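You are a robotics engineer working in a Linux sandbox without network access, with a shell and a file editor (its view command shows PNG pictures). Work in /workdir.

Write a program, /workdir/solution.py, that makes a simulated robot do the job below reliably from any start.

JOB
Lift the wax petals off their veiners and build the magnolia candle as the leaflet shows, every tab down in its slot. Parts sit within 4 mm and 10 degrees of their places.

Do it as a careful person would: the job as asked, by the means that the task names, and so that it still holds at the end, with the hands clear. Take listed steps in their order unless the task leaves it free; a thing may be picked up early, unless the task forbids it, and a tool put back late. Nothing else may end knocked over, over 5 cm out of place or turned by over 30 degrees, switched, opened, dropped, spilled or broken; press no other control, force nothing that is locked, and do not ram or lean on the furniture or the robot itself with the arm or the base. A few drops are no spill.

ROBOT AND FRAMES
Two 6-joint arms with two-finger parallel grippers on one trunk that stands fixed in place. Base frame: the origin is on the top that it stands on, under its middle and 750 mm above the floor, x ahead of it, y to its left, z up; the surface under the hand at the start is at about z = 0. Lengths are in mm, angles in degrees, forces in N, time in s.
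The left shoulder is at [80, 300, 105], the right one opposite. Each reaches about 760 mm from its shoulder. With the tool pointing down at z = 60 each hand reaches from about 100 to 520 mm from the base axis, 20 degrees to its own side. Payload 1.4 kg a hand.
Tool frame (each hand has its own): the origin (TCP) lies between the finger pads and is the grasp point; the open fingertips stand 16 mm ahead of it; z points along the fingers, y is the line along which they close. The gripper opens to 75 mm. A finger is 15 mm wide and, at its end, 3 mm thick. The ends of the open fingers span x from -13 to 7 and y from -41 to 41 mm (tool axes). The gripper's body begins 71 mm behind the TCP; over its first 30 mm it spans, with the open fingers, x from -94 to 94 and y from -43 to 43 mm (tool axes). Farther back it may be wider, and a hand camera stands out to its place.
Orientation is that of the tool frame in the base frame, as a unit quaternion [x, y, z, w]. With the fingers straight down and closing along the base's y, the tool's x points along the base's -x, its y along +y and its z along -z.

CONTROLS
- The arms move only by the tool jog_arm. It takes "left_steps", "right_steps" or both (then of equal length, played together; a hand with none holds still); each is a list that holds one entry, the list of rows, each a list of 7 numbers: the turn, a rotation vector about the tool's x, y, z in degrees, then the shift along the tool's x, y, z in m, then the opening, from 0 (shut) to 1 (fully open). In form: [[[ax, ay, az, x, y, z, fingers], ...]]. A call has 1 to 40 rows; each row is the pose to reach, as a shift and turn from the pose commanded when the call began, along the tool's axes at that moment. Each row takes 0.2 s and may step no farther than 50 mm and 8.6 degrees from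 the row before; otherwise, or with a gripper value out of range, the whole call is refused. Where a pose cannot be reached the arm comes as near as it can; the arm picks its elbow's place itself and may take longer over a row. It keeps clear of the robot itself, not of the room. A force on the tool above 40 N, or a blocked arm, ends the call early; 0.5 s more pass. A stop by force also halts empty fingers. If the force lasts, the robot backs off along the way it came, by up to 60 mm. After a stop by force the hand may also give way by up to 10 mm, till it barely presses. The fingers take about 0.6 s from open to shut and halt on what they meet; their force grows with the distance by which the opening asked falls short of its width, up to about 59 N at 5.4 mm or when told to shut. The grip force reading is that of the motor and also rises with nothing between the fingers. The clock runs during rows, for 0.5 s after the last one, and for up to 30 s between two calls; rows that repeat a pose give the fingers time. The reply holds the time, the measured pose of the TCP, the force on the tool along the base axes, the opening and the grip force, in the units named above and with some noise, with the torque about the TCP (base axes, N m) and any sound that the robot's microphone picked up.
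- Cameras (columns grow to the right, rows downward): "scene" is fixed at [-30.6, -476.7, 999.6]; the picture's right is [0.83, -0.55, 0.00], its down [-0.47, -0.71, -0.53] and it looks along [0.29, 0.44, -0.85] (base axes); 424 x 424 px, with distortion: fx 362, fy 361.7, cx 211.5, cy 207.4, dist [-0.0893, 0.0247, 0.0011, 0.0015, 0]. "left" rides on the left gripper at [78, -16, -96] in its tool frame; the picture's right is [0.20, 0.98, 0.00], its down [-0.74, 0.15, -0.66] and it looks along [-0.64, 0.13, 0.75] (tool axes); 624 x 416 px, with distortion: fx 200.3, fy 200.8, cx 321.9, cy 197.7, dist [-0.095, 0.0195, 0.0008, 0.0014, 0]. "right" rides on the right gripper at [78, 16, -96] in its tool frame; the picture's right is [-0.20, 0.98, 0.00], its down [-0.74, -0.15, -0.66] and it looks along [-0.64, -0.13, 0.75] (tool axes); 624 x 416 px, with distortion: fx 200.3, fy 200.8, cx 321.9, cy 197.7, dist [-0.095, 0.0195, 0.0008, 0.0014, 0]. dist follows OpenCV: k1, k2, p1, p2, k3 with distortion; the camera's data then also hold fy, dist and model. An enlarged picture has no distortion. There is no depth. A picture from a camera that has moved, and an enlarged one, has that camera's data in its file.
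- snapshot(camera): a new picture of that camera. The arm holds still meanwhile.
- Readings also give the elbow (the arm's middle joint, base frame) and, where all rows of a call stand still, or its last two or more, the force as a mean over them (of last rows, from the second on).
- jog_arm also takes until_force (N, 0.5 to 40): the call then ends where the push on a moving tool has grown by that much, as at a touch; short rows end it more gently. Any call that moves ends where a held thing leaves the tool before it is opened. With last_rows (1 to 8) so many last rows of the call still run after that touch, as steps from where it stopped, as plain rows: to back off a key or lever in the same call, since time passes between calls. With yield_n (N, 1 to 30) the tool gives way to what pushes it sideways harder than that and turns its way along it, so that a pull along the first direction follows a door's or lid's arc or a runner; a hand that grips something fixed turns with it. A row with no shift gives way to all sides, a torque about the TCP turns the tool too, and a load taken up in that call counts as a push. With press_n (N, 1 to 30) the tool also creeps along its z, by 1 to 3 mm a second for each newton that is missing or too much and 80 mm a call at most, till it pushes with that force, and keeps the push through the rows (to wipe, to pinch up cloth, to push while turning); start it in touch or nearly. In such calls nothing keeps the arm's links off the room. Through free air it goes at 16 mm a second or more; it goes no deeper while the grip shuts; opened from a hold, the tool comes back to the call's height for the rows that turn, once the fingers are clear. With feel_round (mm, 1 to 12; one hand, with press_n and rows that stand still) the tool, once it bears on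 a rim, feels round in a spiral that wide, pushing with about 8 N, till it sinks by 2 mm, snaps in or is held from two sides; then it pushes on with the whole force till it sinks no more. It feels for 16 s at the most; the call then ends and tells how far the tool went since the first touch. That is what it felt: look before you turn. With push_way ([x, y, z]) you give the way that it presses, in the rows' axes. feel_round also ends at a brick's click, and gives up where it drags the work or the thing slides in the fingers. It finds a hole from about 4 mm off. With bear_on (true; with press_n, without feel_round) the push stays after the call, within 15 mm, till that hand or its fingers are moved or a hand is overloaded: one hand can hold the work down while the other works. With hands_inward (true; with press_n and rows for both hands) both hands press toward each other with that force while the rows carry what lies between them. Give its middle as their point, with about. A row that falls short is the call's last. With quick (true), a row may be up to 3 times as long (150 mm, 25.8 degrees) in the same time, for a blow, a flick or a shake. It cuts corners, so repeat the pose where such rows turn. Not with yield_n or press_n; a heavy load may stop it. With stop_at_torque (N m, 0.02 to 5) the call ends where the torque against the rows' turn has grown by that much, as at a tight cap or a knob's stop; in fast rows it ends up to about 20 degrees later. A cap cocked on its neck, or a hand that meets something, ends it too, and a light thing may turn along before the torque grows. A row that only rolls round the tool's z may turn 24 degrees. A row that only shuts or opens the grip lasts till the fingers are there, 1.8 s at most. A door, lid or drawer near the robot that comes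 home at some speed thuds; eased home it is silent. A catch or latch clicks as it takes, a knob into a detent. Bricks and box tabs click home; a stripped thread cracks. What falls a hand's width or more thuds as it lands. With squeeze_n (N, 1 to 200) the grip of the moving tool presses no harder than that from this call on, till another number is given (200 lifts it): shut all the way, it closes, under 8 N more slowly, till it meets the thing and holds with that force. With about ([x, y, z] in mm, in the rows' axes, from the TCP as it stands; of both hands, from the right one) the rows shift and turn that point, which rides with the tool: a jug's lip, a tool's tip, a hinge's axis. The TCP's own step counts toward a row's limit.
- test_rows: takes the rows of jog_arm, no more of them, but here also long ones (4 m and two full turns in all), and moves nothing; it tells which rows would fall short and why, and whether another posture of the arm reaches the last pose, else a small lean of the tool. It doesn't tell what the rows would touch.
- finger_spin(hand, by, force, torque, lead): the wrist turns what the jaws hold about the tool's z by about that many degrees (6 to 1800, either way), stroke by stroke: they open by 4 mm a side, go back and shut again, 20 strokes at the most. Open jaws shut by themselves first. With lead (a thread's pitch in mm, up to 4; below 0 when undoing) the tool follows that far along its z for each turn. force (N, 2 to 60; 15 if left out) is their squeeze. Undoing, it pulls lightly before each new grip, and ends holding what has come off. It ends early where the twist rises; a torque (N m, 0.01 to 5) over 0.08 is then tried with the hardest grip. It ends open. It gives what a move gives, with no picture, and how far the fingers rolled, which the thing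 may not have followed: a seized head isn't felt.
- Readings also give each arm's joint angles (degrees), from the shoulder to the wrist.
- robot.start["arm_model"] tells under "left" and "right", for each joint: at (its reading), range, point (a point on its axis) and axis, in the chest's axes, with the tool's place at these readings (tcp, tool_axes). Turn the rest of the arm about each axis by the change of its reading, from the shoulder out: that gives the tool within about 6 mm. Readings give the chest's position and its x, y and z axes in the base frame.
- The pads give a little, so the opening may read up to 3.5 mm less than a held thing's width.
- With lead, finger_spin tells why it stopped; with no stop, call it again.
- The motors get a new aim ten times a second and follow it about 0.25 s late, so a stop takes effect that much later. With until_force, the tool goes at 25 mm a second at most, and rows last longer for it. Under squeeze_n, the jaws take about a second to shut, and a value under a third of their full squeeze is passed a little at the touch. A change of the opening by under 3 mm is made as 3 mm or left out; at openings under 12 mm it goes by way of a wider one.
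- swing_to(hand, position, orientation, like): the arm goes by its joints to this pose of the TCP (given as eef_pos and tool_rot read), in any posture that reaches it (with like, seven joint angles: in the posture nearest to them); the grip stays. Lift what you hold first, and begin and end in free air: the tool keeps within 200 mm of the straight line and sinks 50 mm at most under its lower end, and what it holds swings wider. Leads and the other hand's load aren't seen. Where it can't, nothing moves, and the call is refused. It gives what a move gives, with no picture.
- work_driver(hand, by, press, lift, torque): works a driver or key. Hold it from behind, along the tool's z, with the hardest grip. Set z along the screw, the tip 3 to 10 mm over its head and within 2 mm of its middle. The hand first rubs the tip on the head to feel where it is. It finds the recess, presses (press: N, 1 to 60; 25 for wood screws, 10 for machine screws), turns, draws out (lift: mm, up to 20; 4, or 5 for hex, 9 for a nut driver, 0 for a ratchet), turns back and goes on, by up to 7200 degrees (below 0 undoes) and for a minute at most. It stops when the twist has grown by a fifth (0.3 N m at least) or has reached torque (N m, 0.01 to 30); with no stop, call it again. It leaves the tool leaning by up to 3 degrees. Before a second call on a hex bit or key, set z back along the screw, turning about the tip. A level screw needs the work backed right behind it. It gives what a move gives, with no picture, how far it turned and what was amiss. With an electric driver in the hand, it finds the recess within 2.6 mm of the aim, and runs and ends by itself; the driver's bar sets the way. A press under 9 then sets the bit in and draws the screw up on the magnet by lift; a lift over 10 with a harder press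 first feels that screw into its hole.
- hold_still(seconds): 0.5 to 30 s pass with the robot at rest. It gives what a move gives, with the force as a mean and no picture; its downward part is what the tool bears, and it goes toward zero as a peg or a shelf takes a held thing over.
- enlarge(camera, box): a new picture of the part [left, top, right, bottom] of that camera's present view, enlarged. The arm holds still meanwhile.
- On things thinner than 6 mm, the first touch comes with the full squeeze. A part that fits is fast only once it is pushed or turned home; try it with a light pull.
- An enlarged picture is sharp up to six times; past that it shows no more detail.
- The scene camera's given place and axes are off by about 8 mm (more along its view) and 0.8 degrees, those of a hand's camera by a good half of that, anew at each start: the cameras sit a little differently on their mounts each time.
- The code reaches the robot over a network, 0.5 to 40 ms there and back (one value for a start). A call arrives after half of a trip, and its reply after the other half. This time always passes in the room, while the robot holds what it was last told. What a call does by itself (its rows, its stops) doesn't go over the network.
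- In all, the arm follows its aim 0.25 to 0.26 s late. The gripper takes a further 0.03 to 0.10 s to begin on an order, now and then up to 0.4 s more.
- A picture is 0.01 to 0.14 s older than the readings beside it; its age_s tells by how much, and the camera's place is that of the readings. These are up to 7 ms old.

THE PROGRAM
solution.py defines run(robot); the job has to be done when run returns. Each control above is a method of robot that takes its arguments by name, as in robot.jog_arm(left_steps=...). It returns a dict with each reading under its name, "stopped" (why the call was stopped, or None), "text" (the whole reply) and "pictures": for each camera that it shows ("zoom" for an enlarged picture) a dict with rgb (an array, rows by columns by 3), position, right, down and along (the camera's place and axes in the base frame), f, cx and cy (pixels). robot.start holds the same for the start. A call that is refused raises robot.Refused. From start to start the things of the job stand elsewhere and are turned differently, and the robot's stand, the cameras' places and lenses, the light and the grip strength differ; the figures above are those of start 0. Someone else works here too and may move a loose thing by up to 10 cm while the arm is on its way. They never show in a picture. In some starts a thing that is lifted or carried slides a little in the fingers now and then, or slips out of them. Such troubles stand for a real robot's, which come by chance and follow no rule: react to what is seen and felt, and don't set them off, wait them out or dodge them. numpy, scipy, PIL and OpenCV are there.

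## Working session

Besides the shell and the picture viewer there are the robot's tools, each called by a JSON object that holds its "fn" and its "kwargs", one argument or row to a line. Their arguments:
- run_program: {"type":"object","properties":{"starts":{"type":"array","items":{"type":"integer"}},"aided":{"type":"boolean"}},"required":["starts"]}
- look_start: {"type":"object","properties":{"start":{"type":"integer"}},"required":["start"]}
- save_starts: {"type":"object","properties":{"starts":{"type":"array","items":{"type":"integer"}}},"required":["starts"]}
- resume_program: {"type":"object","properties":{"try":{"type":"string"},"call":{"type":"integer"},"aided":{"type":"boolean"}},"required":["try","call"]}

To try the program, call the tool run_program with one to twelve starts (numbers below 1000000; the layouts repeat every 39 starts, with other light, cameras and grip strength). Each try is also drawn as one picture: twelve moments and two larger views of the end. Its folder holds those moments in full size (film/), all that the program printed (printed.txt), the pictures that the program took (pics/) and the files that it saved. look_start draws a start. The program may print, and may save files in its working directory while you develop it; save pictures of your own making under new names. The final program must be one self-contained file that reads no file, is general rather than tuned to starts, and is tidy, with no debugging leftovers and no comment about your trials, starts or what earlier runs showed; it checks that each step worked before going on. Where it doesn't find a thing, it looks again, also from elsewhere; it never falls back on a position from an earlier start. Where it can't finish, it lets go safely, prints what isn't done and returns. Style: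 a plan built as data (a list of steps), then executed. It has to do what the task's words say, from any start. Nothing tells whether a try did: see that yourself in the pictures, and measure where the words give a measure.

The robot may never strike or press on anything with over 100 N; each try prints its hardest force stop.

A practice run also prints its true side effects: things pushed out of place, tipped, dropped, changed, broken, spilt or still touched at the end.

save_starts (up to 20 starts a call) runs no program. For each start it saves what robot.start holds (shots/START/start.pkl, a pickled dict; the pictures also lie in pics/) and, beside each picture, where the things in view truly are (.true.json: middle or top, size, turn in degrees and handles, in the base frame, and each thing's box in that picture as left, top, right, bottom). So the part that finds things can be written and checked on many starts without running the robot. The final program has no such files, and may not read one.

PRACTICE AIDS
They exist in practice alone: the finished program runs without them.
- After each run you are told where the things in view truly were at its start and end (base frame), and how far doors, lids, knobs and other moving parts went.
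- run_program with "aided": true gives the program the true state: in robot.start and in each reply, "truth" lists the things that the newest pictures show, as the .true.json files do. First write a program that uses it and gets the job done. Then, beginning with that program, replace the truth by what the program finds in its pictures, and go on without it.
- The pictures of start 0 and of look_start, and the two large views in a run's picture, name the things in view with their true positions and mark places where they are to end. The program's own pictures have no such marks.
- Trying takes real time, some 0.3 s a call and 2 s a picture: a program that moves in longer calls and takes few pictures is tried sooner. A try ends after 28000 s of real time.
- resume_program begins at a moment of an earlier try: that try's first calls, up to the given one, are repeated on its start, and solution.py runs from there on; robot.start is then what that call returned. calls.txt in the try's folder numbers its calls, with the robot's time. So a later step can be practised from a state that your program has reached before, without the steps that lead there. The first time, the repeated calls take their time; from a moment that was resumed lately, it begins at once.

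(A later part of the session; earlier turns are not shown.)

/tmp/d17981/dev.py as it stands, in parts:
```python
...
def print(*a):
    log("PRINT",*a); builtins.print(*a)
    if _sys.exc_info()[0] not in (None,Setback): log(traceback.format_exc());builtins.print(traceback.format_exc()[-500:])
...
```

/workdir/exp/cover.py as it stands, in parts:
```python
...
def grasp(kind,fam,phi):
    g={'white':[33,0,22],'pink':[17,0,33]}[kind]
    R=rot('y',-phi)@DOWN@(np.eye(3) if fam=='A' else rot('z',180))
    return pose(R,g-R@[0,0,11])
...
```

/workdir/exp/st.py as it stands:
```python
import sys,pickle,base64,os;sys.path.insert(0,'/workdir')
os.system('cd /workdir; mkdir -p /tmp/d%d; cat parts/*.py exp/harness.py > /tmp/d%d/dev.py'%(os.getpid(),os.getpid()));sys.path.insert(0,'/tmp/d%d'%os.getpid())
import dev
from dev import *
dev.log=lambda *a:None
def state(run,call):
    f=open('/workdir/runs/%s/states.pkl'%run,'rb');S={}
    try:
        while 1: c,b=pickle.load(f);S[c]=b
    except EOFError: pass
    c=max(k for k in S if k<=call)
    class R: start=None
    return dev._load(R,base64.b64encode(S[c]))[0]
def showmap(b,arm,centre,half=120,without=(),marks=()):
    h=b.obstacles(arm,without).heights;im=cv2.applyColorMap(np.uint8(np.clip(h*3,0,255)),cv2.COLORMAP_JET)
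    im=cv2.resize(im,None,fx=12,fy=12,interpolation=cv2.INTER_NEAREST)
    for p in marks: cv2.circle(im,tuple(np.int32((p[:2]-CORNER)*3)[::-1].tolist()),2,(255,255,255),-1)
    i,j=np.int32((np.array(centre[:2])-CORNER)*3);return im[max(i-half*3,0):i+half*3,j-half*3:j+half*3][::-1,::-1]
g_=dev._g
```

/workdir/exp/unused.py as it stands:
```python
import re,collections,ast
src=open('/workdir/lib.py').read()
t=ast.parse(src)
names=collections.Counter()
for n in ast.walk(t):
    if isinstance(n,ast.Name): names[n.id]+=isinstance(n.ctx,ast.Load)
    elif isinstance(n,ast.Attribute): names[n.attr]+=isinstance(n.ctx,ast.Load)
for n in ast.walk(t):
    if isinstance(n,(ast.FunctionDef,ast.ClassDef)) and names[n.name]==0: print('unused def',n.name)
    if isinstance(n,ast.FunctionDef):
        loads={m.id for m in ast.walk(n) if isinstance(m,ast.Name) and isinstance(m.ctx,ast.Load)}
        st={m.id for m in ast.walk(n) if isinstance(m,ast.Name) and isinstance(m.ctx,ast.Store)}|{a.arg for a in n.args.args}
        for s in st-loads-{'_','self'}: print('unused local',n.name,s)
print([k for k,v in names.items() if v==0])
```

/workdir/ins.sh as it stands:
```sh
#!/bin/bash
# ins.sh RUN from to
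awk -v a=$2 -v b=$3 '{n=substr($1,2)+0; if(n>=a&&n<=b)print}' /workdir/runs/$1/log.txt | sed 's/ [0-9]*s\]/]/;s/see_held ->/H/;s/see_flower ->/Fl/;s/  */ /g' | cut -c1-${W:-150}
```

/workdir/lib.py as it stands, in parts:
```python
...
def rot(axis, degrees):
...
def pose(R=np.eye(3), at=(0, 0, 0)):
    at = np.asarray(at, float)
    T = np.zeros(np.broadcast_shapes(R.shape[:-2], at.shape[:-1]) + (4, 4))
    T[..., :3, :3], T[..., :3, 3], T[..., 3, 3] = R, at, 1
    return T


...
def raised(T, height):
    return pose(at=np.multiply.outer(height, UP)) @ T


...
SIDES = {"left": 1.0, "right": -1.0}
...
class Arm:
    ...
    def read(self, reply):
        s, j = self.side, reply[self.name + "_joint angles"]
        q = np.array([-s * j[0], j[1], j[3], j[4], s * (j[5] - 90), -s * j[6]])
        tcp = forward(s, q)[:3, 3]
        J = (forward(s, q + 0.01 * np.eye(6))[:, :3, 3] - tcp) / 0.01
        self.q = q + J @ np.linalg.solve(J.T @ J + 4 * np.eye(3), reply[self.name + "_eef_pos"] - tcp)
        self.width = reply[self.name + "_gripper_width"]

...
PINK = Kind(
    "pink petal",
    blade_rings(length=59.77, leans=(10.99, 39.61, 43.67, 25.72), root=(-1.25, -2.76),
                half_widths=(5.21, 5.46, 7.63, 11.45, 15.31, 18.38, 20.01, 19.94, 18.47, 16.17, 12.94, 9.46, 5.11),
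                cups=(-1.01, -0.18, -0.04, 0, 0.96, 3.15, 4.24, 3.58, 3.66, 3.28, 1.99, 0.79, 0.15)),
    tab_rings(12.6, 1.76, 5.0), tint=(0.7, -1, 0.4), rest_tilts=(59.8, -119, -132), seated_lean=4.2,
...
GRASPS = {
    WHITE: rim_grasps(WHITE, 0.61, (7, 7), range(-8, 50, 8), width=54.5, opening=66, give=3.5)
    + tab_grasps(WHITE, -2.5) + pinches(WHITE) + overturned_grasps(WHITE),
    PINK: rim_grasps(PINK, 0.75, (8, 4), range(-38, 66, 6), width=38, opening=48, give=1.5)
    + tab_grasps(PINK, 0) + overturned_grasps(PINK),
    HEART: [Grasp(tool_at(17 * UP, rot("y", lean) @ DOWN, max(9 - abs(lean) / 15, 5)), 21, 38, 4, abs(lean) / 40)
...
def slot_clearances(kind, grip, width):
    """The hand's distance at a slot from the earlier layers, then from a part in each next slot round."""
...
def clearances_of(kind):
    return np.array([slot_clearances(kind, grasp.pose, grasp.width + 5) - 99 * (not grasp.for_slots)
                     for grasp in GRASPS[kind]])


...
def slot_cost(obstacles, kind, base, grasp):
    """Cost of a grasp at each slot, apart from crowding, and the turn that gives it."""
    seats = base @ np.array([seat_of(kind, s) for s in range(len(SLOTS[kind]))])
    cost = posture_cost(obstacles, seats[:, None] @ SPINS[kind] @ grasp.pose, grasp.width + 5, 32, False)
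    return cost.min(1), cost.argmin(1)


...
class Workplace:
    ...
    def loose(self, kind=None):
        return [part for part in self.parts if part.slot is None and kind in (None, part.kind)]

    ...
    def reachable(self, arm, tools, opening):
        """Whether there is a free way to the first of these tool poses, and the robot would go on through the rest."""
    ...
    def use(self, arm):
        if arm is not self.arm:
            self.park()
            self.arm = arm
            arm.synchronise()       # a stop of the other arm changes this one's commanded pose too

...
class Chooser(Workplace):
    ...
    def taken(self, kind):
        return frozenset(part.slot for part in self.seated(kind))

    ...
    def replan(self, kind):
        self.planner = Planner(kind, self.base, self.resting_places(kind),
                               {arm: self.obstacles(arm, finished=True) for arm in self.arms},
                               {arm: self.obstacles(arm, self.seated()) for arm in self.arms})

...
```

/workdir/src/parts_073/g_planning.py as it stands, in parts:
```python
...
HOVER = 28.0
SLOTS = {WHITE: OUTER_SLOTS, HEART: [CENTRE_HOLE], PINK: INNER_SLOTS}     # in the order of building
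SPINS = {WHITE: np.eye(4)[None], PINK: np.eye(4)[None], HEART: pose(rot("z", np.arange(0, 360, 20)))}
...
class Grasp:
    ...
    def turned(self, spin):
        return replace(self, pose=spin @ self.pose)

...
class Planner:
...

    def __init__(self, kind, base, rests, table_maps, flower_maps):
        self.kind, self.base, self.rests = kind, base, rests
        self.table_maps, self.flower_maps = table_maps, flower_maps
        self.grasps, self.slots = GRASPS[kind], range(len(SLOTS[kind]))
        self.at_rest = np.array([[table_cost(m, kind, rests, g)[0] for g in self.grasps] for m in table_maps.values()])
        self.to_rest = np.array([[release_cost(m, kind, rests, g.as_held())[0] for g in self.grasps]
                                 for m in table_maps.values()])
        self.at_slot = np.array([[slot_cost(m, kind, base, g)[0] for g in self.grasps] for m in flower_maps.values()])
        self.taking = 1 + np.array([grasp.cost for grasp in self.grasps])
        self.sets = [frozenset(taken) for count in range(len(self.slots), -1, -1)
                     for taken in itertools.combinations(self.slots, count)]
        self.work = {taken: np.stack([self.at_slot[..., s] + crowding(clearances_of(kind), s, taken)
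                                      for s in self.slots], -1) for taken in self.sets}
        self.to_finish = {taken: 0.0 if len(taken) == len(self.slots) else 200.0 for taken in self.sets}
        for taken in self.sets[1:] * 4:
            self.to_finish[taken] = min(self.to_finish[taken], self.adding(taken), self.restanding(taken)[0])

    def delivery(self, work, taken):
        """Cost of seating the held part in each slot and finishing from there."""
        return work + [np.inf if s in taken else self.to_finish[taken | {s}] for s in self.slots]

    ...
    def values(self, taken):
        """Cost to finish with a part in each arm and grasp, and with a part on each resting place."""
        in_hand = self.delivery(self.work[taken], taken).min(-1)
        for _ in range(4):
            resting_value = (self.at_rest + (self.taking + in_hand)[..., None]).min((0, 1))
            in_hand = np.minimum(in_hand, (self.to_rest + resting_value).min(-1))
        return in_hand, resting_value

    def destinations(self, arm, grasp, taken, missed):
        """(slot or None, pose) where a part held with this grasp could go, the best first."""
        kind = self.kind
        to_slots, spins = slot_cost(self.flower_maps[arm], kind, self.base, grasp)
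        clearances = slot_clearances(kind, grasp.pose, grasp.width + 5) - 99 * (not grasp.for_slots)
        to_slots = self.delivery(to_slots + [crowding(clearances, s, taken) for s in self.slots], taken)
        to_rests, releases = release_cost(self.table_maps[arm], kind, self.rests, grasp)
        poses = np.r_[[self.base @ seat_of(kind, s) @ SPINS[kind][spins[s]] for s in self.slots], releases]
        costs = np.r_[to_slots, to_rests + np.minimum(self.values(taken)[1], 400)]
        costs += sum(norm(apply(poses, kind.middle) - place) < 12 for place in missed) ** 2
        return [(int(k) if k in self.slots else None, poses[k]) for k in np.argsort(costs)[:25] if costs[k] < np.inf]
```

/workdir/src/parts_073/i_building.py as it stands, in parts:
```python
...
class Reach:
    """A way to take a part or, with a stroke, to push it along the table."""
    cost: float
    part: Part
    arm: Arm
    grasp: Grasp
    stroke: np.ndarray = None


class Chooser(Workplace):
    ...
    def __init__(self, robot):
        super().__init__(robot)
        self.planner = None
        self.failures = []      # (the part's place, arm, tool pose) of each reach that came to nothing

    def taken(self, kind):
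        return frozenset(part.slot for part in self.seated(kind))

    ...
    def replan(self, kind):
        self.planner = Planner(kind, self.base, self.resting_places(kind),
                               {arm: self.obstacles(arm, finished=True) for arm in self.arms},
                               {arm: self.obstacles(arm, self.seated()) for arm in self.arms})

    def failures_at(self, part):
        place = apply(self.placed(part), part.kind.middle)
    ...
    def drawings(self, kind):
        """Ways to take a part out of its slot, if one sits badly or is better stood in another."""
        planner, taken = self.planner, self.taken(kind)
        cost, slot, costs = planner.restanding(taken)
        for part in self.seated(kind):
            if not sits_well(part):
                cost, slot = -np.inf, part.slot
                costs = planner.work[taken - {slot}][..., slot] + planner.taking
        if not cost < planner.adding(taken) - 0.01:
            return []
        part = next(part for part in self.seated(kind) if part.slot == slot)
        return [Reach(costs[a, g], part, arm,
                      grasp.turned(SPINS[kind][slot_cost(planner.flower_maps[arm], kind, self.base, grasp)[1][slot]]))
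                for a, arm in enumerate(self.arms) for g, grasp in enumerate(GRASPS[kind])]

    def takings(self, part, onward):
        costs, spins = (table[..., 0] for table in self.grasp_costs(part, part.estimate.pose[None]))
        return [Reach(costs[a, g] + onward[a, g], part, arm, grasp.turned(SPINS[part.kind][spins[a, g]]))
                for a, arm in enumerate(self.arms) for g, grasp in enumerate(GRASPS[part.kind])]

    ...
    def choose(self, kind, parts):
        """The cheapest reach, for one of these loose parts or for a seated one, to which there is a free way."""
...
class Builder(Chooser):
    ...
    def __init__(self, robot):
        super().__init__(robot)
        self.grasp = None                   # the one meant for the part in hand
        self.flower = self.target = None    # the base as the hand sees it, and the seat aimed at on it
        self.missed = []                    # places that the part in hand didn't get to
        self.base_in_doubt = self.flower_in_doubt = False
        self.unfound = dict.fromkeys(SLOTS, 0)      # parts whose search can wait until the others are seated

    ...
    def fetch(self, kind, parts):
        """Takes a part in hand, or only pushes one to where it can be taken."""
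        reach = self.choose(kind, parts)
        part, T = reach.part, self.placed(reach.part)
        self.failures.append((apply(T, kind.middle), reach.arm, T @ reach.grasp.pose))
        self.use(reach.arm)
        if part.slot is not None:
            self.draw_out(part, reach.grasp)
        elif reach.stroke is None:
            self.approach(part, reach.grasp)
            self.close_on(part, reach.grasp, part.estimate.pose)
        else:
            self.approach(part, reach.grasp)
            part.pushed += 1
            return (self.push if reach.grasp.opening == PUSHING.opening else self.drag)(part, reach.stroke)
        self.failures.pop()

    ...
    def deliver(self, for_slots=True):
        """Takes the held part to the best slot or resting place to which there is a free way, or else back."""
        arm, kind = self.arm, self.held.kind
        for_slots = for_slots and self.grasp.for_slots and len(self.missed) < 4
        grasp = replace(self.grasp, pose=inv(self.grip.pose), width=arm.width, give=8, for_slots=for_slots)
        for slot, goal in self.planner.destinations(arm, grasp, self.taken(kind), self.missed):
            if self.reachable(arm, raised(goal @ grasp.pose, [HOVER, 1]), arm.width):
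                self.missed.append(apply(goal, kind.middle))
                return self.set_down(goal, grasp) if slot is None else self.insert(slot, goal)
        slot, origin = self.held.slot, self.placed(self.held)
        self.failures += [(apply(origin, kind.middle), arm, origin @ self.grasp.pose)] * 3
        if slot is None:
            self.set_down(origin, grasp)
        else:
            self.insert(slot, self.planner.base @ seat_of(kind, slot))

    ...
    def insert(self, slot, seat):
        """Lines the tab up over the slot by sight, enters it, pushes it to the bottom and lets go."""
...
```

```bash
cd /workdir; cat > exp/ll.py <<'E'
exec(open('/workdir/exp/st.py').read())
b=state('073_start162',361)
kind=PINK
b.replan(kind);pl=b.planner;taken=b.taken(kind)
arm=[a for a in b.arms if a.name=='right'][0];ai=b.arms.index(arm)
g=[(i,g) for i,g in enumerate(GRASPS[kind]) if g.for_slots]
for i,gr in g:
    print(i,g_(gr.pose),pl.work[taken][ai,i],pl.work[taken][1-ai,i],clearances_of(kind)[i])
gr=[x for i,x in g if g_(x.pose).startswith('B phi 22')][0]
for dz in (0,1,2,3,4):
  for dphi in (0,1):
    P=pose(at=[0,0,dz])@gr.pose@pose(rot('y',dphi))
    G=replace(gr,pose=P,width=38.1,give=8)
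    print(dz,g_(P),slot_cost(pl.flower_maps[arm],kind,pl.base,G)[0],slot_clearances(kind,G.pose,G.width+5))
print(pl.to_finish[taken],[pl.to_finish[frozenset([s])] for s in range(5)])
E
python3 exp/ll.py; W=200 ./ins.sh 073_start162 385 428 | cut -c1-200
```

```text
0 A phi -38 side 0 at [17.65  0.   28.63] [ inf  inf  inf  inf 0.11] [ inf 0.01  inf 0.12  inf] [ 9.87  4.59 45.88 45.88  4.59]
1 B phi -38 side 0 at [16.86 -0.   29.24] [inf inf inf  0.  0.] [ inf 0.   0.   0.18  inf] [20.12  4.59 41.88 41.88  4.59]
2 A phi -32 side 0 at [18.37  0.   28.19] [ inf  inf  inf  inf 0.15] [ inf 0.    inf 0.08  inf] [13.53  4.28 46.03 46.03  4.28]
3 B phi -32 side 0 at [17.52 -0.   28.72] [inf inf inf  0.  0.] [ inf 0.   0.   0.11  inf] [19.7   4.28 40.72 40.72  4.28]
4 A phi -26 side 0 at [19.12  0.   27.83] [ inf  inf  inf  inf 0.23] [ inf 0.    inf 0.06  inf] [16.18  4.06 46.27 46.27  4.06]
5 B phi -26 side 0 at [18.23 -0.   28.27] [ inf  inf  inf 0.   0.01] [ inf 0.01 0.   0.08  inf] [19.37  4.   39.62 39.62  4.  ]
6 A phi -20 side 0 at [20.05  0.   27.93] [ inf  inf  inf  inf 0.35] [ inf 0.01  inf 0.05  inf] [16.51  4.29 46.83 46.83  4.29]
7 B phi -20 side 0 at [19.11 -0.   28.27] [ inf  inf  inf 0.   0.02] [ inf 0.01 0.   0.07  inf] [19.42  4.07 38.91 38.91  4.07]
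8 A phi -14 side 0 at [20.97  0.   28.33] [ inf  inf  inf  inf 0.55] [ inf 0.01  inf 0.05  inf] [17.28  4.74 47.52 47.52  4.74]
9 A phi -8 side 0 at [21.79  0.   28.83] [ inf  inf  inf  inf 0.93] [ inf 0.02  inf 0.05  inf] [18.16  5.23 48.18 48.18  5.23]
10 A phi -2 side 0 at [22.48  0.   29.43] [inf inf inf inf inf] [ inf 0.04  inf 0.06  inf] [19.28  5.73 48.8  48.8   5.73]
11 A phi 4 side 0 at [23.04  0.   30.09] [inf inf inf inf inf] [0.18 0.08  inf 0.07 0.26] [20.53  6.2  49.37 49.37  6.2 ]
12 A phi 10 side 0 at [23.47  0.   30.8 ] [inf inf inf inf inf] [0.03 0.18  inf 0.09 0.03] [21.85  6.57 49.21 49.21  6.57]
13 A phi 16 side 0 at [23.76  0.   31.53] [0.32 0.28  inf  inf  inf] [0.01 0.42  inf 0.13 0.  ] [23.21  6.54 46.21 46.21  6.54]
14 A phi 22 side 0 at [24.14  0.   31.72] [0.17 0.21  inf  inf  inf] [0.   1.07  inf 0.2  0.  ] [23.97  6.2  38.04 38.04  6.2 ]
15 B phi 22 side 0 at [23.22 -0.   31.34] [ inf  inf 1.06  inf  inf] [ inf  inf  inf 0.19  inf] [20.91  4.73 22.53 22.53  4.73]
16 A phi 28 side 0 at [24.5   0.   31.94] [0.15 0.2   inf  inf  inf] [0.    inf  inf 0.34 0.  ] [23.97  6.23 30.2  30.2   6.23]
17 B phi 28 side 0 at [23.62 -0.   31.47] [inf inf inf inf inf] [ inf  inf  inf 0.29  inf] [18.74  4.04 11.49 11.49  4.04]
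18 A phi 34 side 0 at [24.83  0.   32.2 ] [0.15 0.2   inf  inf  inf] [0.    inf  inf 0.66 0.  ] [20.27  6.16 22.86 22.86  6.16]
19 B phi 34 side 0 at [24.   -0.   31.64] [1.24  inf  inf  inf  inf] [inf inf inf 0.5 inf] [16.52  3.32 -5.75 -5.75  3.32]
20 A phi 40 side 0 at [25.14  0.   32.5 ] [0.18 0.23  inf  inf  inf] [0.03  inf  inf  inf 0.03] [ 7.12  5.98 15.96 15.96  5.98]
21 B phi 40 side 0 at [24.37 -0.   31.85] [inf inf inf inf inf] [ inf  inf  inf 1.61  inf] [  2.6    2.64 -10.97 -10.97   2.64]
22 A phi 46 side 0 at [25.41  0.   32.82] [inf inf inf inf inf] [inf inf inf inf inf] [-3.62  5.69  9.62  9.62  5.69]
23 B phi 46 side 0 at [24.71 -0.   32.1 ] [inf inf inf inf inf] [inf inf inf inf inf] [ -4.65   1.9  -11.57 -11.57   1.9 ]
24 A phi 52 side 0 at [25.64  0.   33.17] [inf inf inf inf inf] [inf inf inf inf inf] [-12.73   5.28   3.91   3.91   5.28]
25 B phi 52 side 0 at [25.03 -0.   32.38] [inf inf inf inf inf] [inf inf inf inf inf] [-13.73   0.71 -11.91 -11.91   0.71]
26 A phi 58 side 0 at [25.84  0.   33.54] [inf inf inf inf inf] [inf inf inf inf inf] [-22.79   4.77  -1.06  -1.06   4.77]
27 B phi 58 side 0 at [25.31 -0.   32.7 ] [inf inf inf inf inf] [inf inf inf inf inf] [-23.05  -0.46 -11.96 -11.96  -0.46]
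28 A phi 64 side 0 at [26.    0.   33.94] [inf inf inf inf inf] [inf inf inf inf inf] [-32.43   4.15  -5.18  -5.18   4.15]
29 B phi 64 side 0 at [25.56 -0.   33.04] [inf inf inf inf inf] [inf inf inf inf inf] [-33.43  -2.56 -12.37 -12.37  -2.56]
0 B phi 22 side 0 at [23.22 -0.   31.34] [ inf  inf 1.06  inf  inf] [20.94  4.7  22.52 22.52  4.7 ]
0 B phi 23 side 0 at [23.46 -0.   31.45] [ inf  inf 1.09  inf  inf] [20.68  4.71 21.31 21.31  4.71]
1 B phi 22 side 0 at [23.22 -0.   32.34] [ inf  inf 1.13  inf  inf] [21.51  5.51 23.5  23.5   5.51]
1 B phi 23 side 0 at [23.46 -0.   32.45] [ inf  inf 1.16  inf  inf] [21.27  5.54 22.3  22.3   5.54]
2 B phi 22 side 0 at [23.22 -0.   33.34] [inf inf inf inf inf] [22.1   6.33 24.49 24.49  6.33]
2 B phi 23 side 0 at [23.46 -0.   33.45] [inf inf inf inf inf] [21.85  6.36 23.27 23.27  6.36]
3 B phi 22 side 0 at [23.22 -0.   34.34] [inf inf inf inf inf] [22.7   6.65 25.44 25.44  6.65]
3 B phi 23 side 0 at [23.46 -0.   34.45] [inf inf inf inf inf] [22.46  6.81 24.22 24.22  6.81]
4 B phi 22 side 0 at [23.22 -0.   35.34] [inf inf inf inf inf] [23.36  7.08 26.39 26.39  7.08]
4 B phi 23 side 0 at [23.46 -0.   35.45] [inf inf inf inf inf] [23.08  7.21 25.18 25.18  7.21]
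8.08053887246923 [np.float64(6.893471330894696), np.float64(6.727992307451226), np.float64(5.507868399114521), np.float64(6.618943300743476), np.float64(6.893501064486546)]
[385] inspect -> right pink petal True 0.81 [119.83 118.52 16.51] yaw -61 tilt 63.5 roll -1.2 low 5.29 true [140.0, 99.0, 2.0] yaw -62.0 tilt 59
[385] choose -> pink petal None [119.83 118.52 16.51] right B phi 22 side 0 at [23.22 -0. 31.34] cost 8.0 left 8.1
[389] measure -> 0.86 [117.62 119.74 11.57] yaw -61 tilt 61.1 roll -0.5 low 2.69
[390] settle -> [ 0.04 0.17 0.16 -0.13 1.65 1.17]
[391] measure -> 0.79 [117.65 119.91 11.29] yaw -60 tilt 61.1 roll -0.5 low 2.36
[396] settle -> [ 0.52 0.63 0.48 -0.91 2.13 -1. ]
[396] close_on [ 69. 13. 118. 20. 29. -37.] B phi 23 side 1 at [22.87 -0.13 34.34] F [-0.9 -3.4 3. ]
[399] H 0.84 w 38.10 B phi 23 side 1 at [22.87 -0.09 35.03] F [-0.4 -0.9 -1.6]
[399] set_down [182. 52.28 7.86] yaw -90 tilt 59.8 roll 0.0
[401] settle -> [ 0.12 -0.36 0.02 -0.23 -0.7 -0.77]
[403] take_stock pink petal cpu 92 pics 150
[405] inspect -> right pink petal True 0.77 [181.97 50.4 15.13] yaw -90 tilt 63.4 roll -1.5 low 4.01 true [190.0, 28.0, 2.0] yaw -91.0 tilt 59
[405] choose -> pink petal None [181.97 50.4 15.13] right B phi 22 side 0 at [23.22 -0. 31.34] cost 8.0 left 8.1
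[408] measure -> 0.90 [181.03 51.34 9.78] yaw -90 tilt 60.6 roll -0.7 low 1.37
[409] settle -> [-0.22 -0.11 -0.08 0.45 -0.79 -0.37]
[410] measure -> 0.95 [180.53 51.71 9.62] yaw -90 tilt 60.6 roll -0.8 low 1.16
[415] settle -> [ 0.51 0.43 0.03 0.42 0.26 -0.88]
[415] close_on [ 62. -3. 138. 9. 17. -16.] B phi 23 side 0 at [21.73 -0.36 32.59] F [ 0. -4.3 3.7]
[418] H 0.93 w 38.10 B phi 23 side 1 at [22.2 -0.13 33.74] F [ 0.2 -0.9 -2.5]
[418] set_down [116.86 128.76 7.86] yaw -60 tilt 59.8 roll 0.0
[423] settle -> [-0.35 -0.06 -0.06 1.5 -1.38 -2.31]
[425] take_stock pink petal cpu 99 pics 154
[428] inspect -> right pink petal True 0.81 [116.1 128.13 16.24] yaw -60 tilt 63.1 roll -1.3 low 5.40 true [136.0, 109.0, 2.0] yaw -61.0 tilt 59
[428] choose -> pink petal None [116.1 128.13 16.24] right B phi 22 side 0 at [23.22 -0. 31.34] cost 8.0 left 8.1
```

```bash
cd /workdir; cat > /tmp/e1.py <<'E'
import sys; sys.path.insert(0,'/workdir/exp'); from ed import *
G='parts/g_planning.py'; I='parts/i_building.py'
sub(G,'''    def __init__(self, kind, base, rests, table_maps, flower_maps):''','''    def __init__(self, kind, base, rests, table_maps, flower_maps, letdowns):''')
sub(G,'''for m in flower_maps.values()])
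        self.taking''','''for m in flower_maps.values()])
        self.at_slot += 1.5 * letdowns
        self.taking''')
sub(G,'''    def destinations(self, arm, grasp, taken, missed):''','''    def meant_slot(self, hold, taken):
        """The slot, if any, to which a part is to go straight from this hold: the numbers of an arm and a grasp."""
        costs = self.delivery(self.work[taken], taken)[hold]
        return costs.argmin() if costs.min() <= min(self.values(taken)[0][hold], 400) else None

    def destinations(self, arm, grasp, taken, missed):''')
sub(I,'''    grasp: Grasp
    stroke: np.ndarray = None
''','''    grasp: Grasp
    stroke: np.ndarray = None
    hold: tuple = None      # the planner's numbers for that arm and grasp
''')
sub(I,'''of each reach that came to nothing
''','''of each reach that came to nothing
        # by arm, grasp and slot: how often a part that was meant to go there had to go elsewhere
        self.letdowns = {kind: np.zeros((len(SIDES), len(GRASPS[kind]), len(SLOTS[kind]))) for kind in SLOTS}
''')
sub(I,'''for arm in self.arms})

    def failures_at''','''for arm in self.arms}, self.letdowns[kind])

    def failures_at''')
sub(I,'''        return [Reach(costs[a, g], part, arm,
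                      grasp.turned(SPINS[kind][slot_cost(planner.flower_maps[arm], kind, self.base, grasp)[1][slot]]))
''','''        spin = lambda arm, grasp: SPINS[kind][slot_cost(planner.flower_maps[arm], kind, self.base, grasp)[1][slot]]
        return [Reach(costs[a, g], part, arm, grasp.turned(spin(arm, grasp)), hold=(a, g))
''')
sub(I,'''grasp.turned(SPINS[part.kind][spins[a, g]]))''','''grasp.turned(SPINS[part.kind][spins[a, g]]), hold=(a, g))''')
sub(I,'''        self.grasp = None                   # the one meant for the part in hand
''','''        self.grasp = self.hold = None       # the grasp meant for the part in hand, and the planner's numbers for it
''')
sub(I,'''        self.use(reach.arm)
        if part.slot is not None:''','''        self.hold = reach.hold
        self.use(reach.arm)
        if part.slot is not None:''')
sub(I,'''        for slot, goal in self.planner.destinations(arm, grasp, self.taken(kind), self.missed):
            if self.reachable(arm, raised(goal @ grasp.pose, [HOVER, 1]), arm.width):
''','''        meant = self.planner.meant_slot(self.hold, self.taken(kind)) if for_slots else None
        for slot, goal in self.planner.destinations(arm, grasp, self.taken(kind), self.missed):
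            if self.reachable(arm, raised(goal @ grasp.pose, [HOVER, 1]), arm.width):
                if meant not in (None, slot):
                    self.letdowns[kind][self.hold][meant] += 1
''')
E
python3 /tmp/e1.py; diff -r parts src/parts_073; sed -n 120,200p exp/harness.py; cat exp/mock.py | head -80
```

```text
diff -r parts/g_planning.py src/parts_073/g_planning.py
282c282
<     def __init__(self, kind, base, rests, table_maps, flower_maps, letdowns):
---
>     def __init__(self, kind, base, rests, table_maps, flower_maps):
290d289
<         self.at_slot += 1.5 * letdowns
324,328d322
< 
<     def meant_slot(self, hold, taken):
<         """The slot, if any, to which a part is to go straight from this hold: the numbers of an arm and a grasp."""
<         costs = self.delivery(self.work[taken], taken)[hold]
<         return costs.argmin() if costs.min() <= min(self.values(taken)[0][hold], 400) else None
diff -r parts/i_building.py src/parts_073/i_building.py
38d37
<     hold: tuple = None      # the planner's numbers for that arm and grasp
48,49d46
<         # by arm, grasp and slot: how often a part that was meant to go there had to go elsewhere
<         self.letdowns = {kind: np.zeros((len(SIDES), len(GRASPS[kind]), len(SLOTS[kind]))) for kind in SLOTS}
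71c68
<                                {arm: self.obstacles(arm, self.seated()) for arm in self.arms}, self.letdowns[kind])
---
>                                {arm: self.obstacles(arm, self.seated()) for arm in self.arms})
117,118c114,115
<         spin = lambda arm, grasp: SPINS[kind][slot_cost(planner.flower_maps[arm], kind, self.base, grasp)[1][slot]]
<         return [Reach(costs[a, g], part, arm, grasp.turned(spin(arm, grasp)), hold=(a, g))
---
>         return [Reach(costs[a, g], part, arm,
>                       grasp.turned(SPINS[kind][slot_cost(planner.flower_maps[arm], kind, self.base, grasp)[1][slot]]))
123c120
<         return [Reach(costs[a, g] + onward[a, g], part, arm, grasp.turned(SPINS[part.kind][spins[a, g]]), hold=(a, g))
---
>         return [Reach(costs[a, g] + onward[a, g], part, arm, grasp.turned(SPINS[part.kind][spins[a, g]]))
172c169
<         self.grasp = self.hold = None       # the grasp meant for the part in hand, and the planner's numbers for it
---
>         self.grasp = None                   # the one meant for the part in hand
209d205
<         self.hold = reach.hold
351d346
<         meant = self.planner.meant_slot(self.hold, self.taken(kind)) if for_slots else None
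354,355d348
<                 if meant not in (None, slot):
<                     self.letdowns[kind][self.hold][meant] += 1
import io,copy,zlib,base64
_IDS={id(k):("kind",i) for i,k in enumerate(SLOTS)};_IDS.update({id(g):("grasp",i,j) for i,k in enumerate(SLOTS) for j,g in enumerate(GRASPS[k])})
def _plain(x):
    if id(x) in _IDS: return ("ID",_IDS[id(x)])
    if isinstance(x,Arm): return ("ARM",x.name)
    if isinstance(x,(Part,Estimate,Grasp)): return ("OBJ",type(x).__name__,{k:_plain(v) for k,v in vars(x).items()})
    if isinstance(x,(list,tuple)): return ("SEQ",type(x).__name__,[_plain(v) for v in x])
    return ("RAW",x)
def _save(b):
    st=dict(call=_S.calls,step=_S.step,arms=[{k:v for k,v in vars(a).items() if k not in("robot","lens")} for a in b.arms],lens=[dict(a.lens,rgb=None) for a in b.arms],seen=b.room.seen,parking=[b.parking[a] for a in b.arms],rest={k:_plain(getattr(b,k)) for k in("arm","base","parts","blanks","searches","inspections","failures","grasp")})
    with open("states.pkl","ab") as f: pickle.dump((_S.calls,zlib.compress(pickle.dumps(st))),f)
def _load(robot,blob):
    st=pickle.loads(zlib.decompress(base64.b64decode(blob)));b=Builder.__new__(Builder);b.arms=[]
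    for d,l in zip(st["arms"],st["lens"]):
        a=Arm.__new__(Arm);vars(a).update(d);a.robot=robot;a.in_step=True;a.too_close=False;a.lens=dict(l,rgb=np.zeros((416,624,3),np.uint8));b.arms.append(a)
    def real(x):
        if x[0]=="ID": k=list(SLOTS)[x[1][1]];return k if x[1][0]=="kind" else GRASPS[k][min(x[1][2],len(GRASPS[k])-1)]
        if x[0]=="ARM": return next(a for a in b.arms if a.name==x[1])
        if x[0]=="OBJ": c=globals()[x[1]];o=c.__new__(c);vars(o).update({k:real(v) for k,v in x[2].items()});return o
        if x[0]=="SEQ": return getattr(builtins,x[1])(real(v) for v in x[2])
        return x[1]
    ini=Arm.__init__;arms=b.arms;Arm.__init__=lambda s,*a:None;Builder.__init__(b,robot);Arm.__init__=ini;b.arms=arms
    vars(b).update({k:real(v) for k,v in st["rest"].items()});b.failures=[f for f in b.failures if not isinstance(f[2],Grasp)];b.room.seen=st["seen"];b.parking=dict(zip(b.arms,st["parking"]));_S.calls=st["call"]
    return b,st["step"]
_co=carry_out
def carry_out(b,step):
    _S.step=step.name;return _co(b,step)
def _resumed(robot):
    global Builder,LIMIT
    def off(e):
        b=_load(robot,e[0])[0];q=[a.q for a in b.arms]
        for a in b.arms: a.read(robot.start)
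        return sum(abs(a.q-p).sum() for a,p in zip(b.arms,q))
    blob,LIMIT=min(RESUME,key=off)
    b,name=_load(robot,blob);del PLAN[:[s.name for s in PLAN].index(name)];b.arm.read(robot.hold_still(seconds=.5));_S.b=b;hook(b);cls=Builder
    class Builder(cls):
        def __new__(c,*a): return b
    _run(robot)
def hook(b): pass
_run=run
def run(robot):
    try: (_resumed if RESUME else _run)(_Robot(robot))
    except Exception: log(traceback.format_exc());builtins.print(traceback.format_exc()[-600:])
    _flush();log("END cpu %.0f pics %d"%(time.process_time(),_S.pics))
import pickle,json,glob,os,sys,time,numpy as np,cv2
from scipy.spatial.transform import Rotation
sys.path.insert(0,'/workdir')
import lib as L
from lib import *
COL={'white petal':(191,170,163),'pink petal':(179,125,136),'heart':(152,120,46)}
class Mock:
    class Refused(Exception): pass
    def __init__(s,n,trouble=''):
        r=s.r=np.random.default_rng(n);s.trouble=trouble;s.start=pickle.load(open('/workdir/shots/%d/start.pkl'%(n%20),'rb'))
        A={h:Arm(s,h) for h in SIDES};s.q={h:a.q for h,a in A.items()};s.cmd=dict(s.q);s.A=A
        s.off={h:r.normal(0,1.5,6) for h in A};s.mount={h:a.nominal_mount@from_twist(r.normal(0,1,6)*np.r_[[.005]*3,2,2,4]) for h,a in A.items()}
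        s.t=0;s.w={h:75. for h in A};s.calls=0;s.pics=0;s.cpu=0;s.held=None;s.lens={h:dict(s.start['pictures'][h]) for h in A}
        B=np.array([r.choice([285,335]),r.choice([-155,-55,45,145,245]),0]);s.base=pose(at=B);s.parts=[];s.boxes=[];used=[]
        def spot(lo,hi):
            while 1:
                p=np.array([r.uniform(170,B[0]+130),B[1]+r.uniform(lo,hi),0])
                if norm(p-B)>115 and abs(p[1])<520 and all(norm(p-u)>85 for u in used) and norm(p[:2]-[60,300*np.sign(p[1])])>150: used.append(p);return p
        for k,lo,hi in [(WHITE,-100,440)]*5+[(PINK,-440,100)]*5+[(HEART,-400,-100)]:
            s.parts.append([k,resting(k,rot('z',r.uniform(0,360))@rot('y',k.rest_tilts['o' in trouble and r.random()<.4]),spot(lo,hi))])
        for i in range(4): s.boxes.append(pose(at=spot(-440,440)))
        s.box=Mesh([box_rings([(-25,25,-18,18,0),(-25,25,-18,18,25)])])
        for h in A: s.start['pictures'][h]=s.render(h,s.lens[h])
    def tool(s,h): return forward(SIDES[h],s.q[h]+s.off[h])
    def render(s,h,lens):
        t0=time.process_time();s.pics+=1
        P=Picture(s.A[h],dict(lens,rgb=np.zeros((416,624,3),np.uint8)));view=inv(s.tool(h)@s.mount[h]);im=np.zeros((832,1248,3),np.uint8)+np.uint8([85,100,85])
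        def poly(X,c):
            l=apply(view,X)
            if l[:,2].min()>10: cv2.fillPoly(im,[np.round((P.pixels(l)*2+.5)*16).astype(np.int32)],c,8,4)
        circ=lambda r,z:apply(s.base,rot('z',np.arange(0,360,5))[:,:,0]*r+z*UP)
        for z in np.arange(0,14.1,2): poly(circ(62-.9*(z==14),z),(50,62,52))
        for z in np.arange(14,28.1,2): poly(circ(40.12-.5*(z==28),z),(110,125,84))
        mouth=np.array([[1,1,0],[1,-1,0],[-1,-1,0],[-1,1,0]])*SLOT_HALF_SIZE-CHAMFER*UP
        for S in OUTER_SLOTS: poly(apply(s.base@S,mouth),(25,30,20))
        for z in np.arange(28,36.1,2): poly(circ(24,z),(110,125,84))
        for S in INNER_SLOTS: poly(apply(s.base@S,mouth),(25,30,20))
        poly(circ(6.3,36),(25,30,20))
        tris=[]
        for mesh,T,c in [(k.crown if norm(T[:3,3]-s.base[:3,3]-30*UP)<36 and T[2,3]<37 else k.mesh,T,COL[k.name]) for k,T in s.parts]+[(s.box,T,(125,120,112)) for T in s.boxes]+[(finger_mesh(s.w[h]),s.tool(h),(45,45,45))]:
            f=mesh.facing(inv(view@T)[:3,3]);l=apply(view@T,mesh.vertices)[mesh.faces[f]];sh=.85+.15*(unit(mesh.normals[f])@T[2,:3])
            uv=P.pixels(l);ok=(l[...,2].min(1)>10)&(uv.max(1)>0).all(1)&(uv.min(1)<P.size).all(1)
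            tris+=list(zip(l[ok,:,2].mean(1),np.round((uv[ok]*2+.5)*16).astype(np.int32),(sh[ok,None]*c).tolist()))
        for d,u,c in sorted(tris,key=lambda e:-e[0]): cv2.fillConvexPoly(im,u,c,8,4)
        im=cv2.GaussianBlur(cv2.resize(im,(624,416),interpolation=cv2.INTER_AREA),(0,0),.7);s.cpu+=time.process_time()-t0
        return dict(lens,rgb=im)
    def reply(s,stopped=None,**k):
        r=dict(stopped=stopped,text='',time_s=s.t,**k);s.calls+=1;s.t+=.5
        for h,q in s.q.items():
            d=SIDES[h];r[h+'_joint angles']=[-d*q[0],q[1],0,q[2],q[3],90+d*q[4],-d*q[5]];r[h+'_eef_pos']=forward(d,q)[:3,3];r[h+'_gripper_width']=s.w[h];r[h+'_wrist_force']=np.zeros(3)
        return r
    def swing_to(s,hand,**k): s.cmd[hand]=s.q[hand];return s.reply()
    def test_rows(s,**k): return dict(text='')
    def hold_still(s,seconds): s.t+=seconds;return s.reply()
    def release(s,why):
        h,p,G=s.held;s.held=None;k,T=p
        for i in range(len(SLOTS[k])):
            S=s.base@seat_of(k,i)
            if norm(apply(T,k.foot)-apply(S,k.foot))<5: print('  mock: seated',k.name,i,np.round(apply(T,k.foot)-apply(S,k.foot),2));p[1]=s.base@standing(k,i);return
        print('  mock:',why,k.name,'from %.1f'%apply(T,k.mesh.vertices)[:,2].min());m=apply(T,k.middle)
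        if norm(m[:2]-s.base[:2,3])<115: m[:2]=s.base[:2,3]+unit(m[:2]-s.base[:2,3])*115
        t=np.degrees(np.arctan2(-T[2,0],T[2,2]));yaw=np.degrees(np.arctan2(-T[0,1],T[1,1]));over=not(-35<t<125)
        if k is HEART: over=T[2,2]<.95;yaw=np.degrees(np.arctan2(T[1,2],T[0,2]))
        print('       tilt %.0f'%t);p[1]=resting(k,rot('z',yaw)@rot('y',k.rest_tilts[int(over)]),m)
    def jog_arm(s,**k):
        for h in s.q:
            if h+'_steps' in k:
                d=SIDES[h];T=forward(d,s.cmd[h]);rows=np.array(k[h+'_steps'][0]);s.t+=.2*len(rows)
                P=T@from_twist(np.c_[np.radians(rows[:,:3]),rows[:,3:6]*1000]);A=np.r_[[T],P];tw=to_twist(inv(A[:-1])@A[1:])
                assert norm(tw[:,3:]).max()<50 and np.degrees(norm(tw[:,:3])).max()<8.6
                Q=inverse(d,P);assert margin(Q).min()>-1.5,Q[margin(Q).argmin()];noise=s.r.normal(0,.08,6)
                for q,o in zip(Q,rows[:,6]*75):
                    b=abs(s.A[h].band(q,np.ones(6))+noise);s.q[h]=np.clip(s.q[h],q-b,q+b);s.cmd[h]=q;T=s.tool(h)
                    if s.held and s.held[0]==h:
                        s.held[1][1]=T@s.held[2]
                        if o>0: s.release('released')
                        elif 's' in s.trouble and s.r.random()<.003: s.release('SLIP');s.w[h]=0;return s.reply('left the tool')
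                        else: continue
                    s.w[h]=o
                    if o==0:
```

```bash
cd /workdir; cat > /tmp/e2.py <<'E'
import sys; sys.path.insert(0,'/workdir/exp'); from ed import *
I='parts/i_building.py'
sub(I,'''                if meant not in (None, slot):
''','''                if meant not in (None, slot) and slot in (None, self.held.slot):
''')
sub(I,'how often a part that was meant to go there had to go elsewhere','how often a part that was meant to go there had to be put down or back instead')
E
python3 /tmp/e2.py
cat > exp/ll.py <<'E'
exec(open('/workdir/exp/st.py').read())
b=state('073_start162',361)
kind=PINK
b.reachable=lambda *a:True
for n in range(5):
    r=b.choose(kind,b.loose(kind));m=b.planner.meant_slot(r.hold,b.taken(kind))
    print(n,r.arm.name,g_(r.grasp.pose),r.hold,m,r.cost,b.planner.to_finish[b.taken(kind)])
    if m is not None and g_(r.grasp.pose).startswith('B phi 22') and m==2: b.letdowns[kind][r.hold][m]+=1
    else: break
E
python3 exp/ll.py; ./build.sh final; (time timeout 500 python3 exp/mock.py s 3 > /tmp/m3.txt 2>&1 &  timeout 500 python3 exp/mock.py x 4 > /tmp/m4.txt 2>&1; wait); tail -n 30 /tmp/m3.txt /tmp/m4.txt; nproc
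```

```text
0 right B phi 22 side 0 at [23.22 -0.   31.34] (1, 15) 2 8.005784007086099 8.08053887246923
1 right A phi 40 side 0 at [25.14  0.   32.5 ] (1, 20) 1 9.102554434920425 9.029394087679597
==> /tmp/m3.txt <==
seat pink petal 3 of 5: the left arm stopped short: left the tool
  mock: took pink petal 38.9 off -0.7 tip 66.1
  mock: seated pink petal 0 [ 0.03  0.68 -1.05]
  mock: took pink petal 38.9 off -0.5 tip 0.6
  mock: released pink petal from 1.5
       tilt 60
  mock: took pink petal 38.9 off -0.1 tip 1.5
  mock: seated pink petal 1 [-0.22  1.12 -1.38]
  mock: took pink petal 38.9 off 0.2 tip 64.5
  mock: SLIP pink petal from 66.1
       tilt 4
seat pink petal 4 of 5: the left arm stopped short: left the tool
  mock: took pink petal 38.9 off 0.5 tip 0.9
  mock: seated pink petal 1 [ 0.39 -1.04 -0.45]
  mock: took pink petal 38.9 off -0.5 tip 63.9
  mock: seated pink petal 3 [-1.31 -0.43 -1.19]
  mock: took pink petal 38.9 off 0.2 tip 2.6
  mock: released pink petal from 0.7
       tilt 60
  mock: took pink petal 38.9 off 0.2 tip 1.1
  mock: seated pink petal 1 [-1.31  0.96 -1.8 ]
  mock: took pink petal 39.4 off -0.2 tip 61.1
  mock: seated pink petal 2 [-0.56 -0.02 -0.89]
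  mock: took pink petal 38.9 off -0.1 tip 2.6
  mock: released pink petal from -0.0
       tilt 60
  mock: took pink petal 38.9 off -0.3 tip 1.7
  mock: seated pink petal 1 [ 0.35  1.14 -0.53]
The magnolia candle is built.
3 sim 2415 calls 1567 pics 564 cpu 384 [285. 245.]

==> /tmp/m4.txt <==
  mock: seated white petal 1 [-0.1  -0.48 -2.33]
  mock: took white petal 55.3 off -0.3 tip 5.5
  mock: seated white petal 4 [ 0.09 -1.1  -1.21]
  mock: took white petal 55.3 off -0.4 tip 4.5
  mock: seated white petal 3 [ 0.29 -0.11  0.07]
  mock: took heart 20.8 off 0.2 tip 20.7
  mock: seated heart 0 [ 0.83 -1.04 -1.63]
  mock: took pink petal 38.9 off -0.1 tip 1.2
  mock: seated pink petal 4 [ 0.59 -0.53 -0.32]
  mock: took pink petal 38.9 off -0.1 tip 0.8
  mock: seated pink petal 3 [ 0.76 -0.42  0.46]
  mock: took pink petal 38.9 off 0.2 tip 2.8
  mock: released pink petal from 0.5
       tilt 60
  mock: took pink petal 38.9 off 0.1 tip 1.0
  mock: seated pink petal 1 [ 0.22  0.98 -1.19]
  mock: took pink petal 38.9 off -0.4 tip 60.6
  mock: seated pink petal 2 [ 0.19  0.14 -0.69]
  mock: took pink petal 38.9 off 0.2 tip 2.0
  mock: released pink petal from 1.1
       tilt 60
  mock: took pink petal 38.9 off 0.4 tip 1.4
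  mock: seated pink petal 0 [ 0.26  0.79 -2.19]
  mock: took pink petal 38.9 off 0.8 tip 2.9
  mock: released pink petal from 0.4
       tilt 60
  mock: took pink petal 38.9 off 0.0 tip 1.8
  mock: seated pink petal 1 [1.26 0.8  0.3 ]
The magnolia candle is built.
4 sim 767 calls 539 pics 208 cpu 116 [335.  45.]
2
real	6m26.570s
user	6m28.630s
sys	0m4.081s
```

```bash
cd /workdir; python3 exp/unused.py; awk 'length>120' solution.py; python3 -c "import ast;ast.parse(open('solution.py').read())"; grep -n -E "open\(|pickle|truth|log\(" solution.py | head; cp -r parts src/parts_074; cp solution.py src/final_074.py; head -30 solution.py
```

```text
unused def run
unused def __post_init__
['_']
882:    red, green, blue = np.moveaxis(np.log(colours / TABLE_COLOUR + 2), -1, 0)
"""Builds the magnolia candle: white petals, then the heart, then pink petals.

The hand cameras fit shape models to the outlines that they see. That calibrates the arms on
the flower base, finds the parts, and measures each held part against its slot before it goes in.
Lengths are in mm and angles in degrees; a pose is a 4 x 4 matrix, a twist is (radians, mm).
"""
import functools
import itertools
from dataclasses import dataclass, replace

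import cv2
import numpy as np
from scipy.interpolate import CubicSpline
from scipy.ndimage import gaussian_filter1d, minimum_filter1d
from scipy.optimize import least_squares
from scipy.spatial.transform import Rotation

cv2.setNumThreads(1)


class Setback(Exception):
    """A step went wrong in a way that a fresh look and another try may mend."""


# ---------------------------------------------------------------- geometry

DOWN = np.diag([-1.0, 1.0, -1.0])
UP = np.array([0.0, 0.0, 1.0])
```

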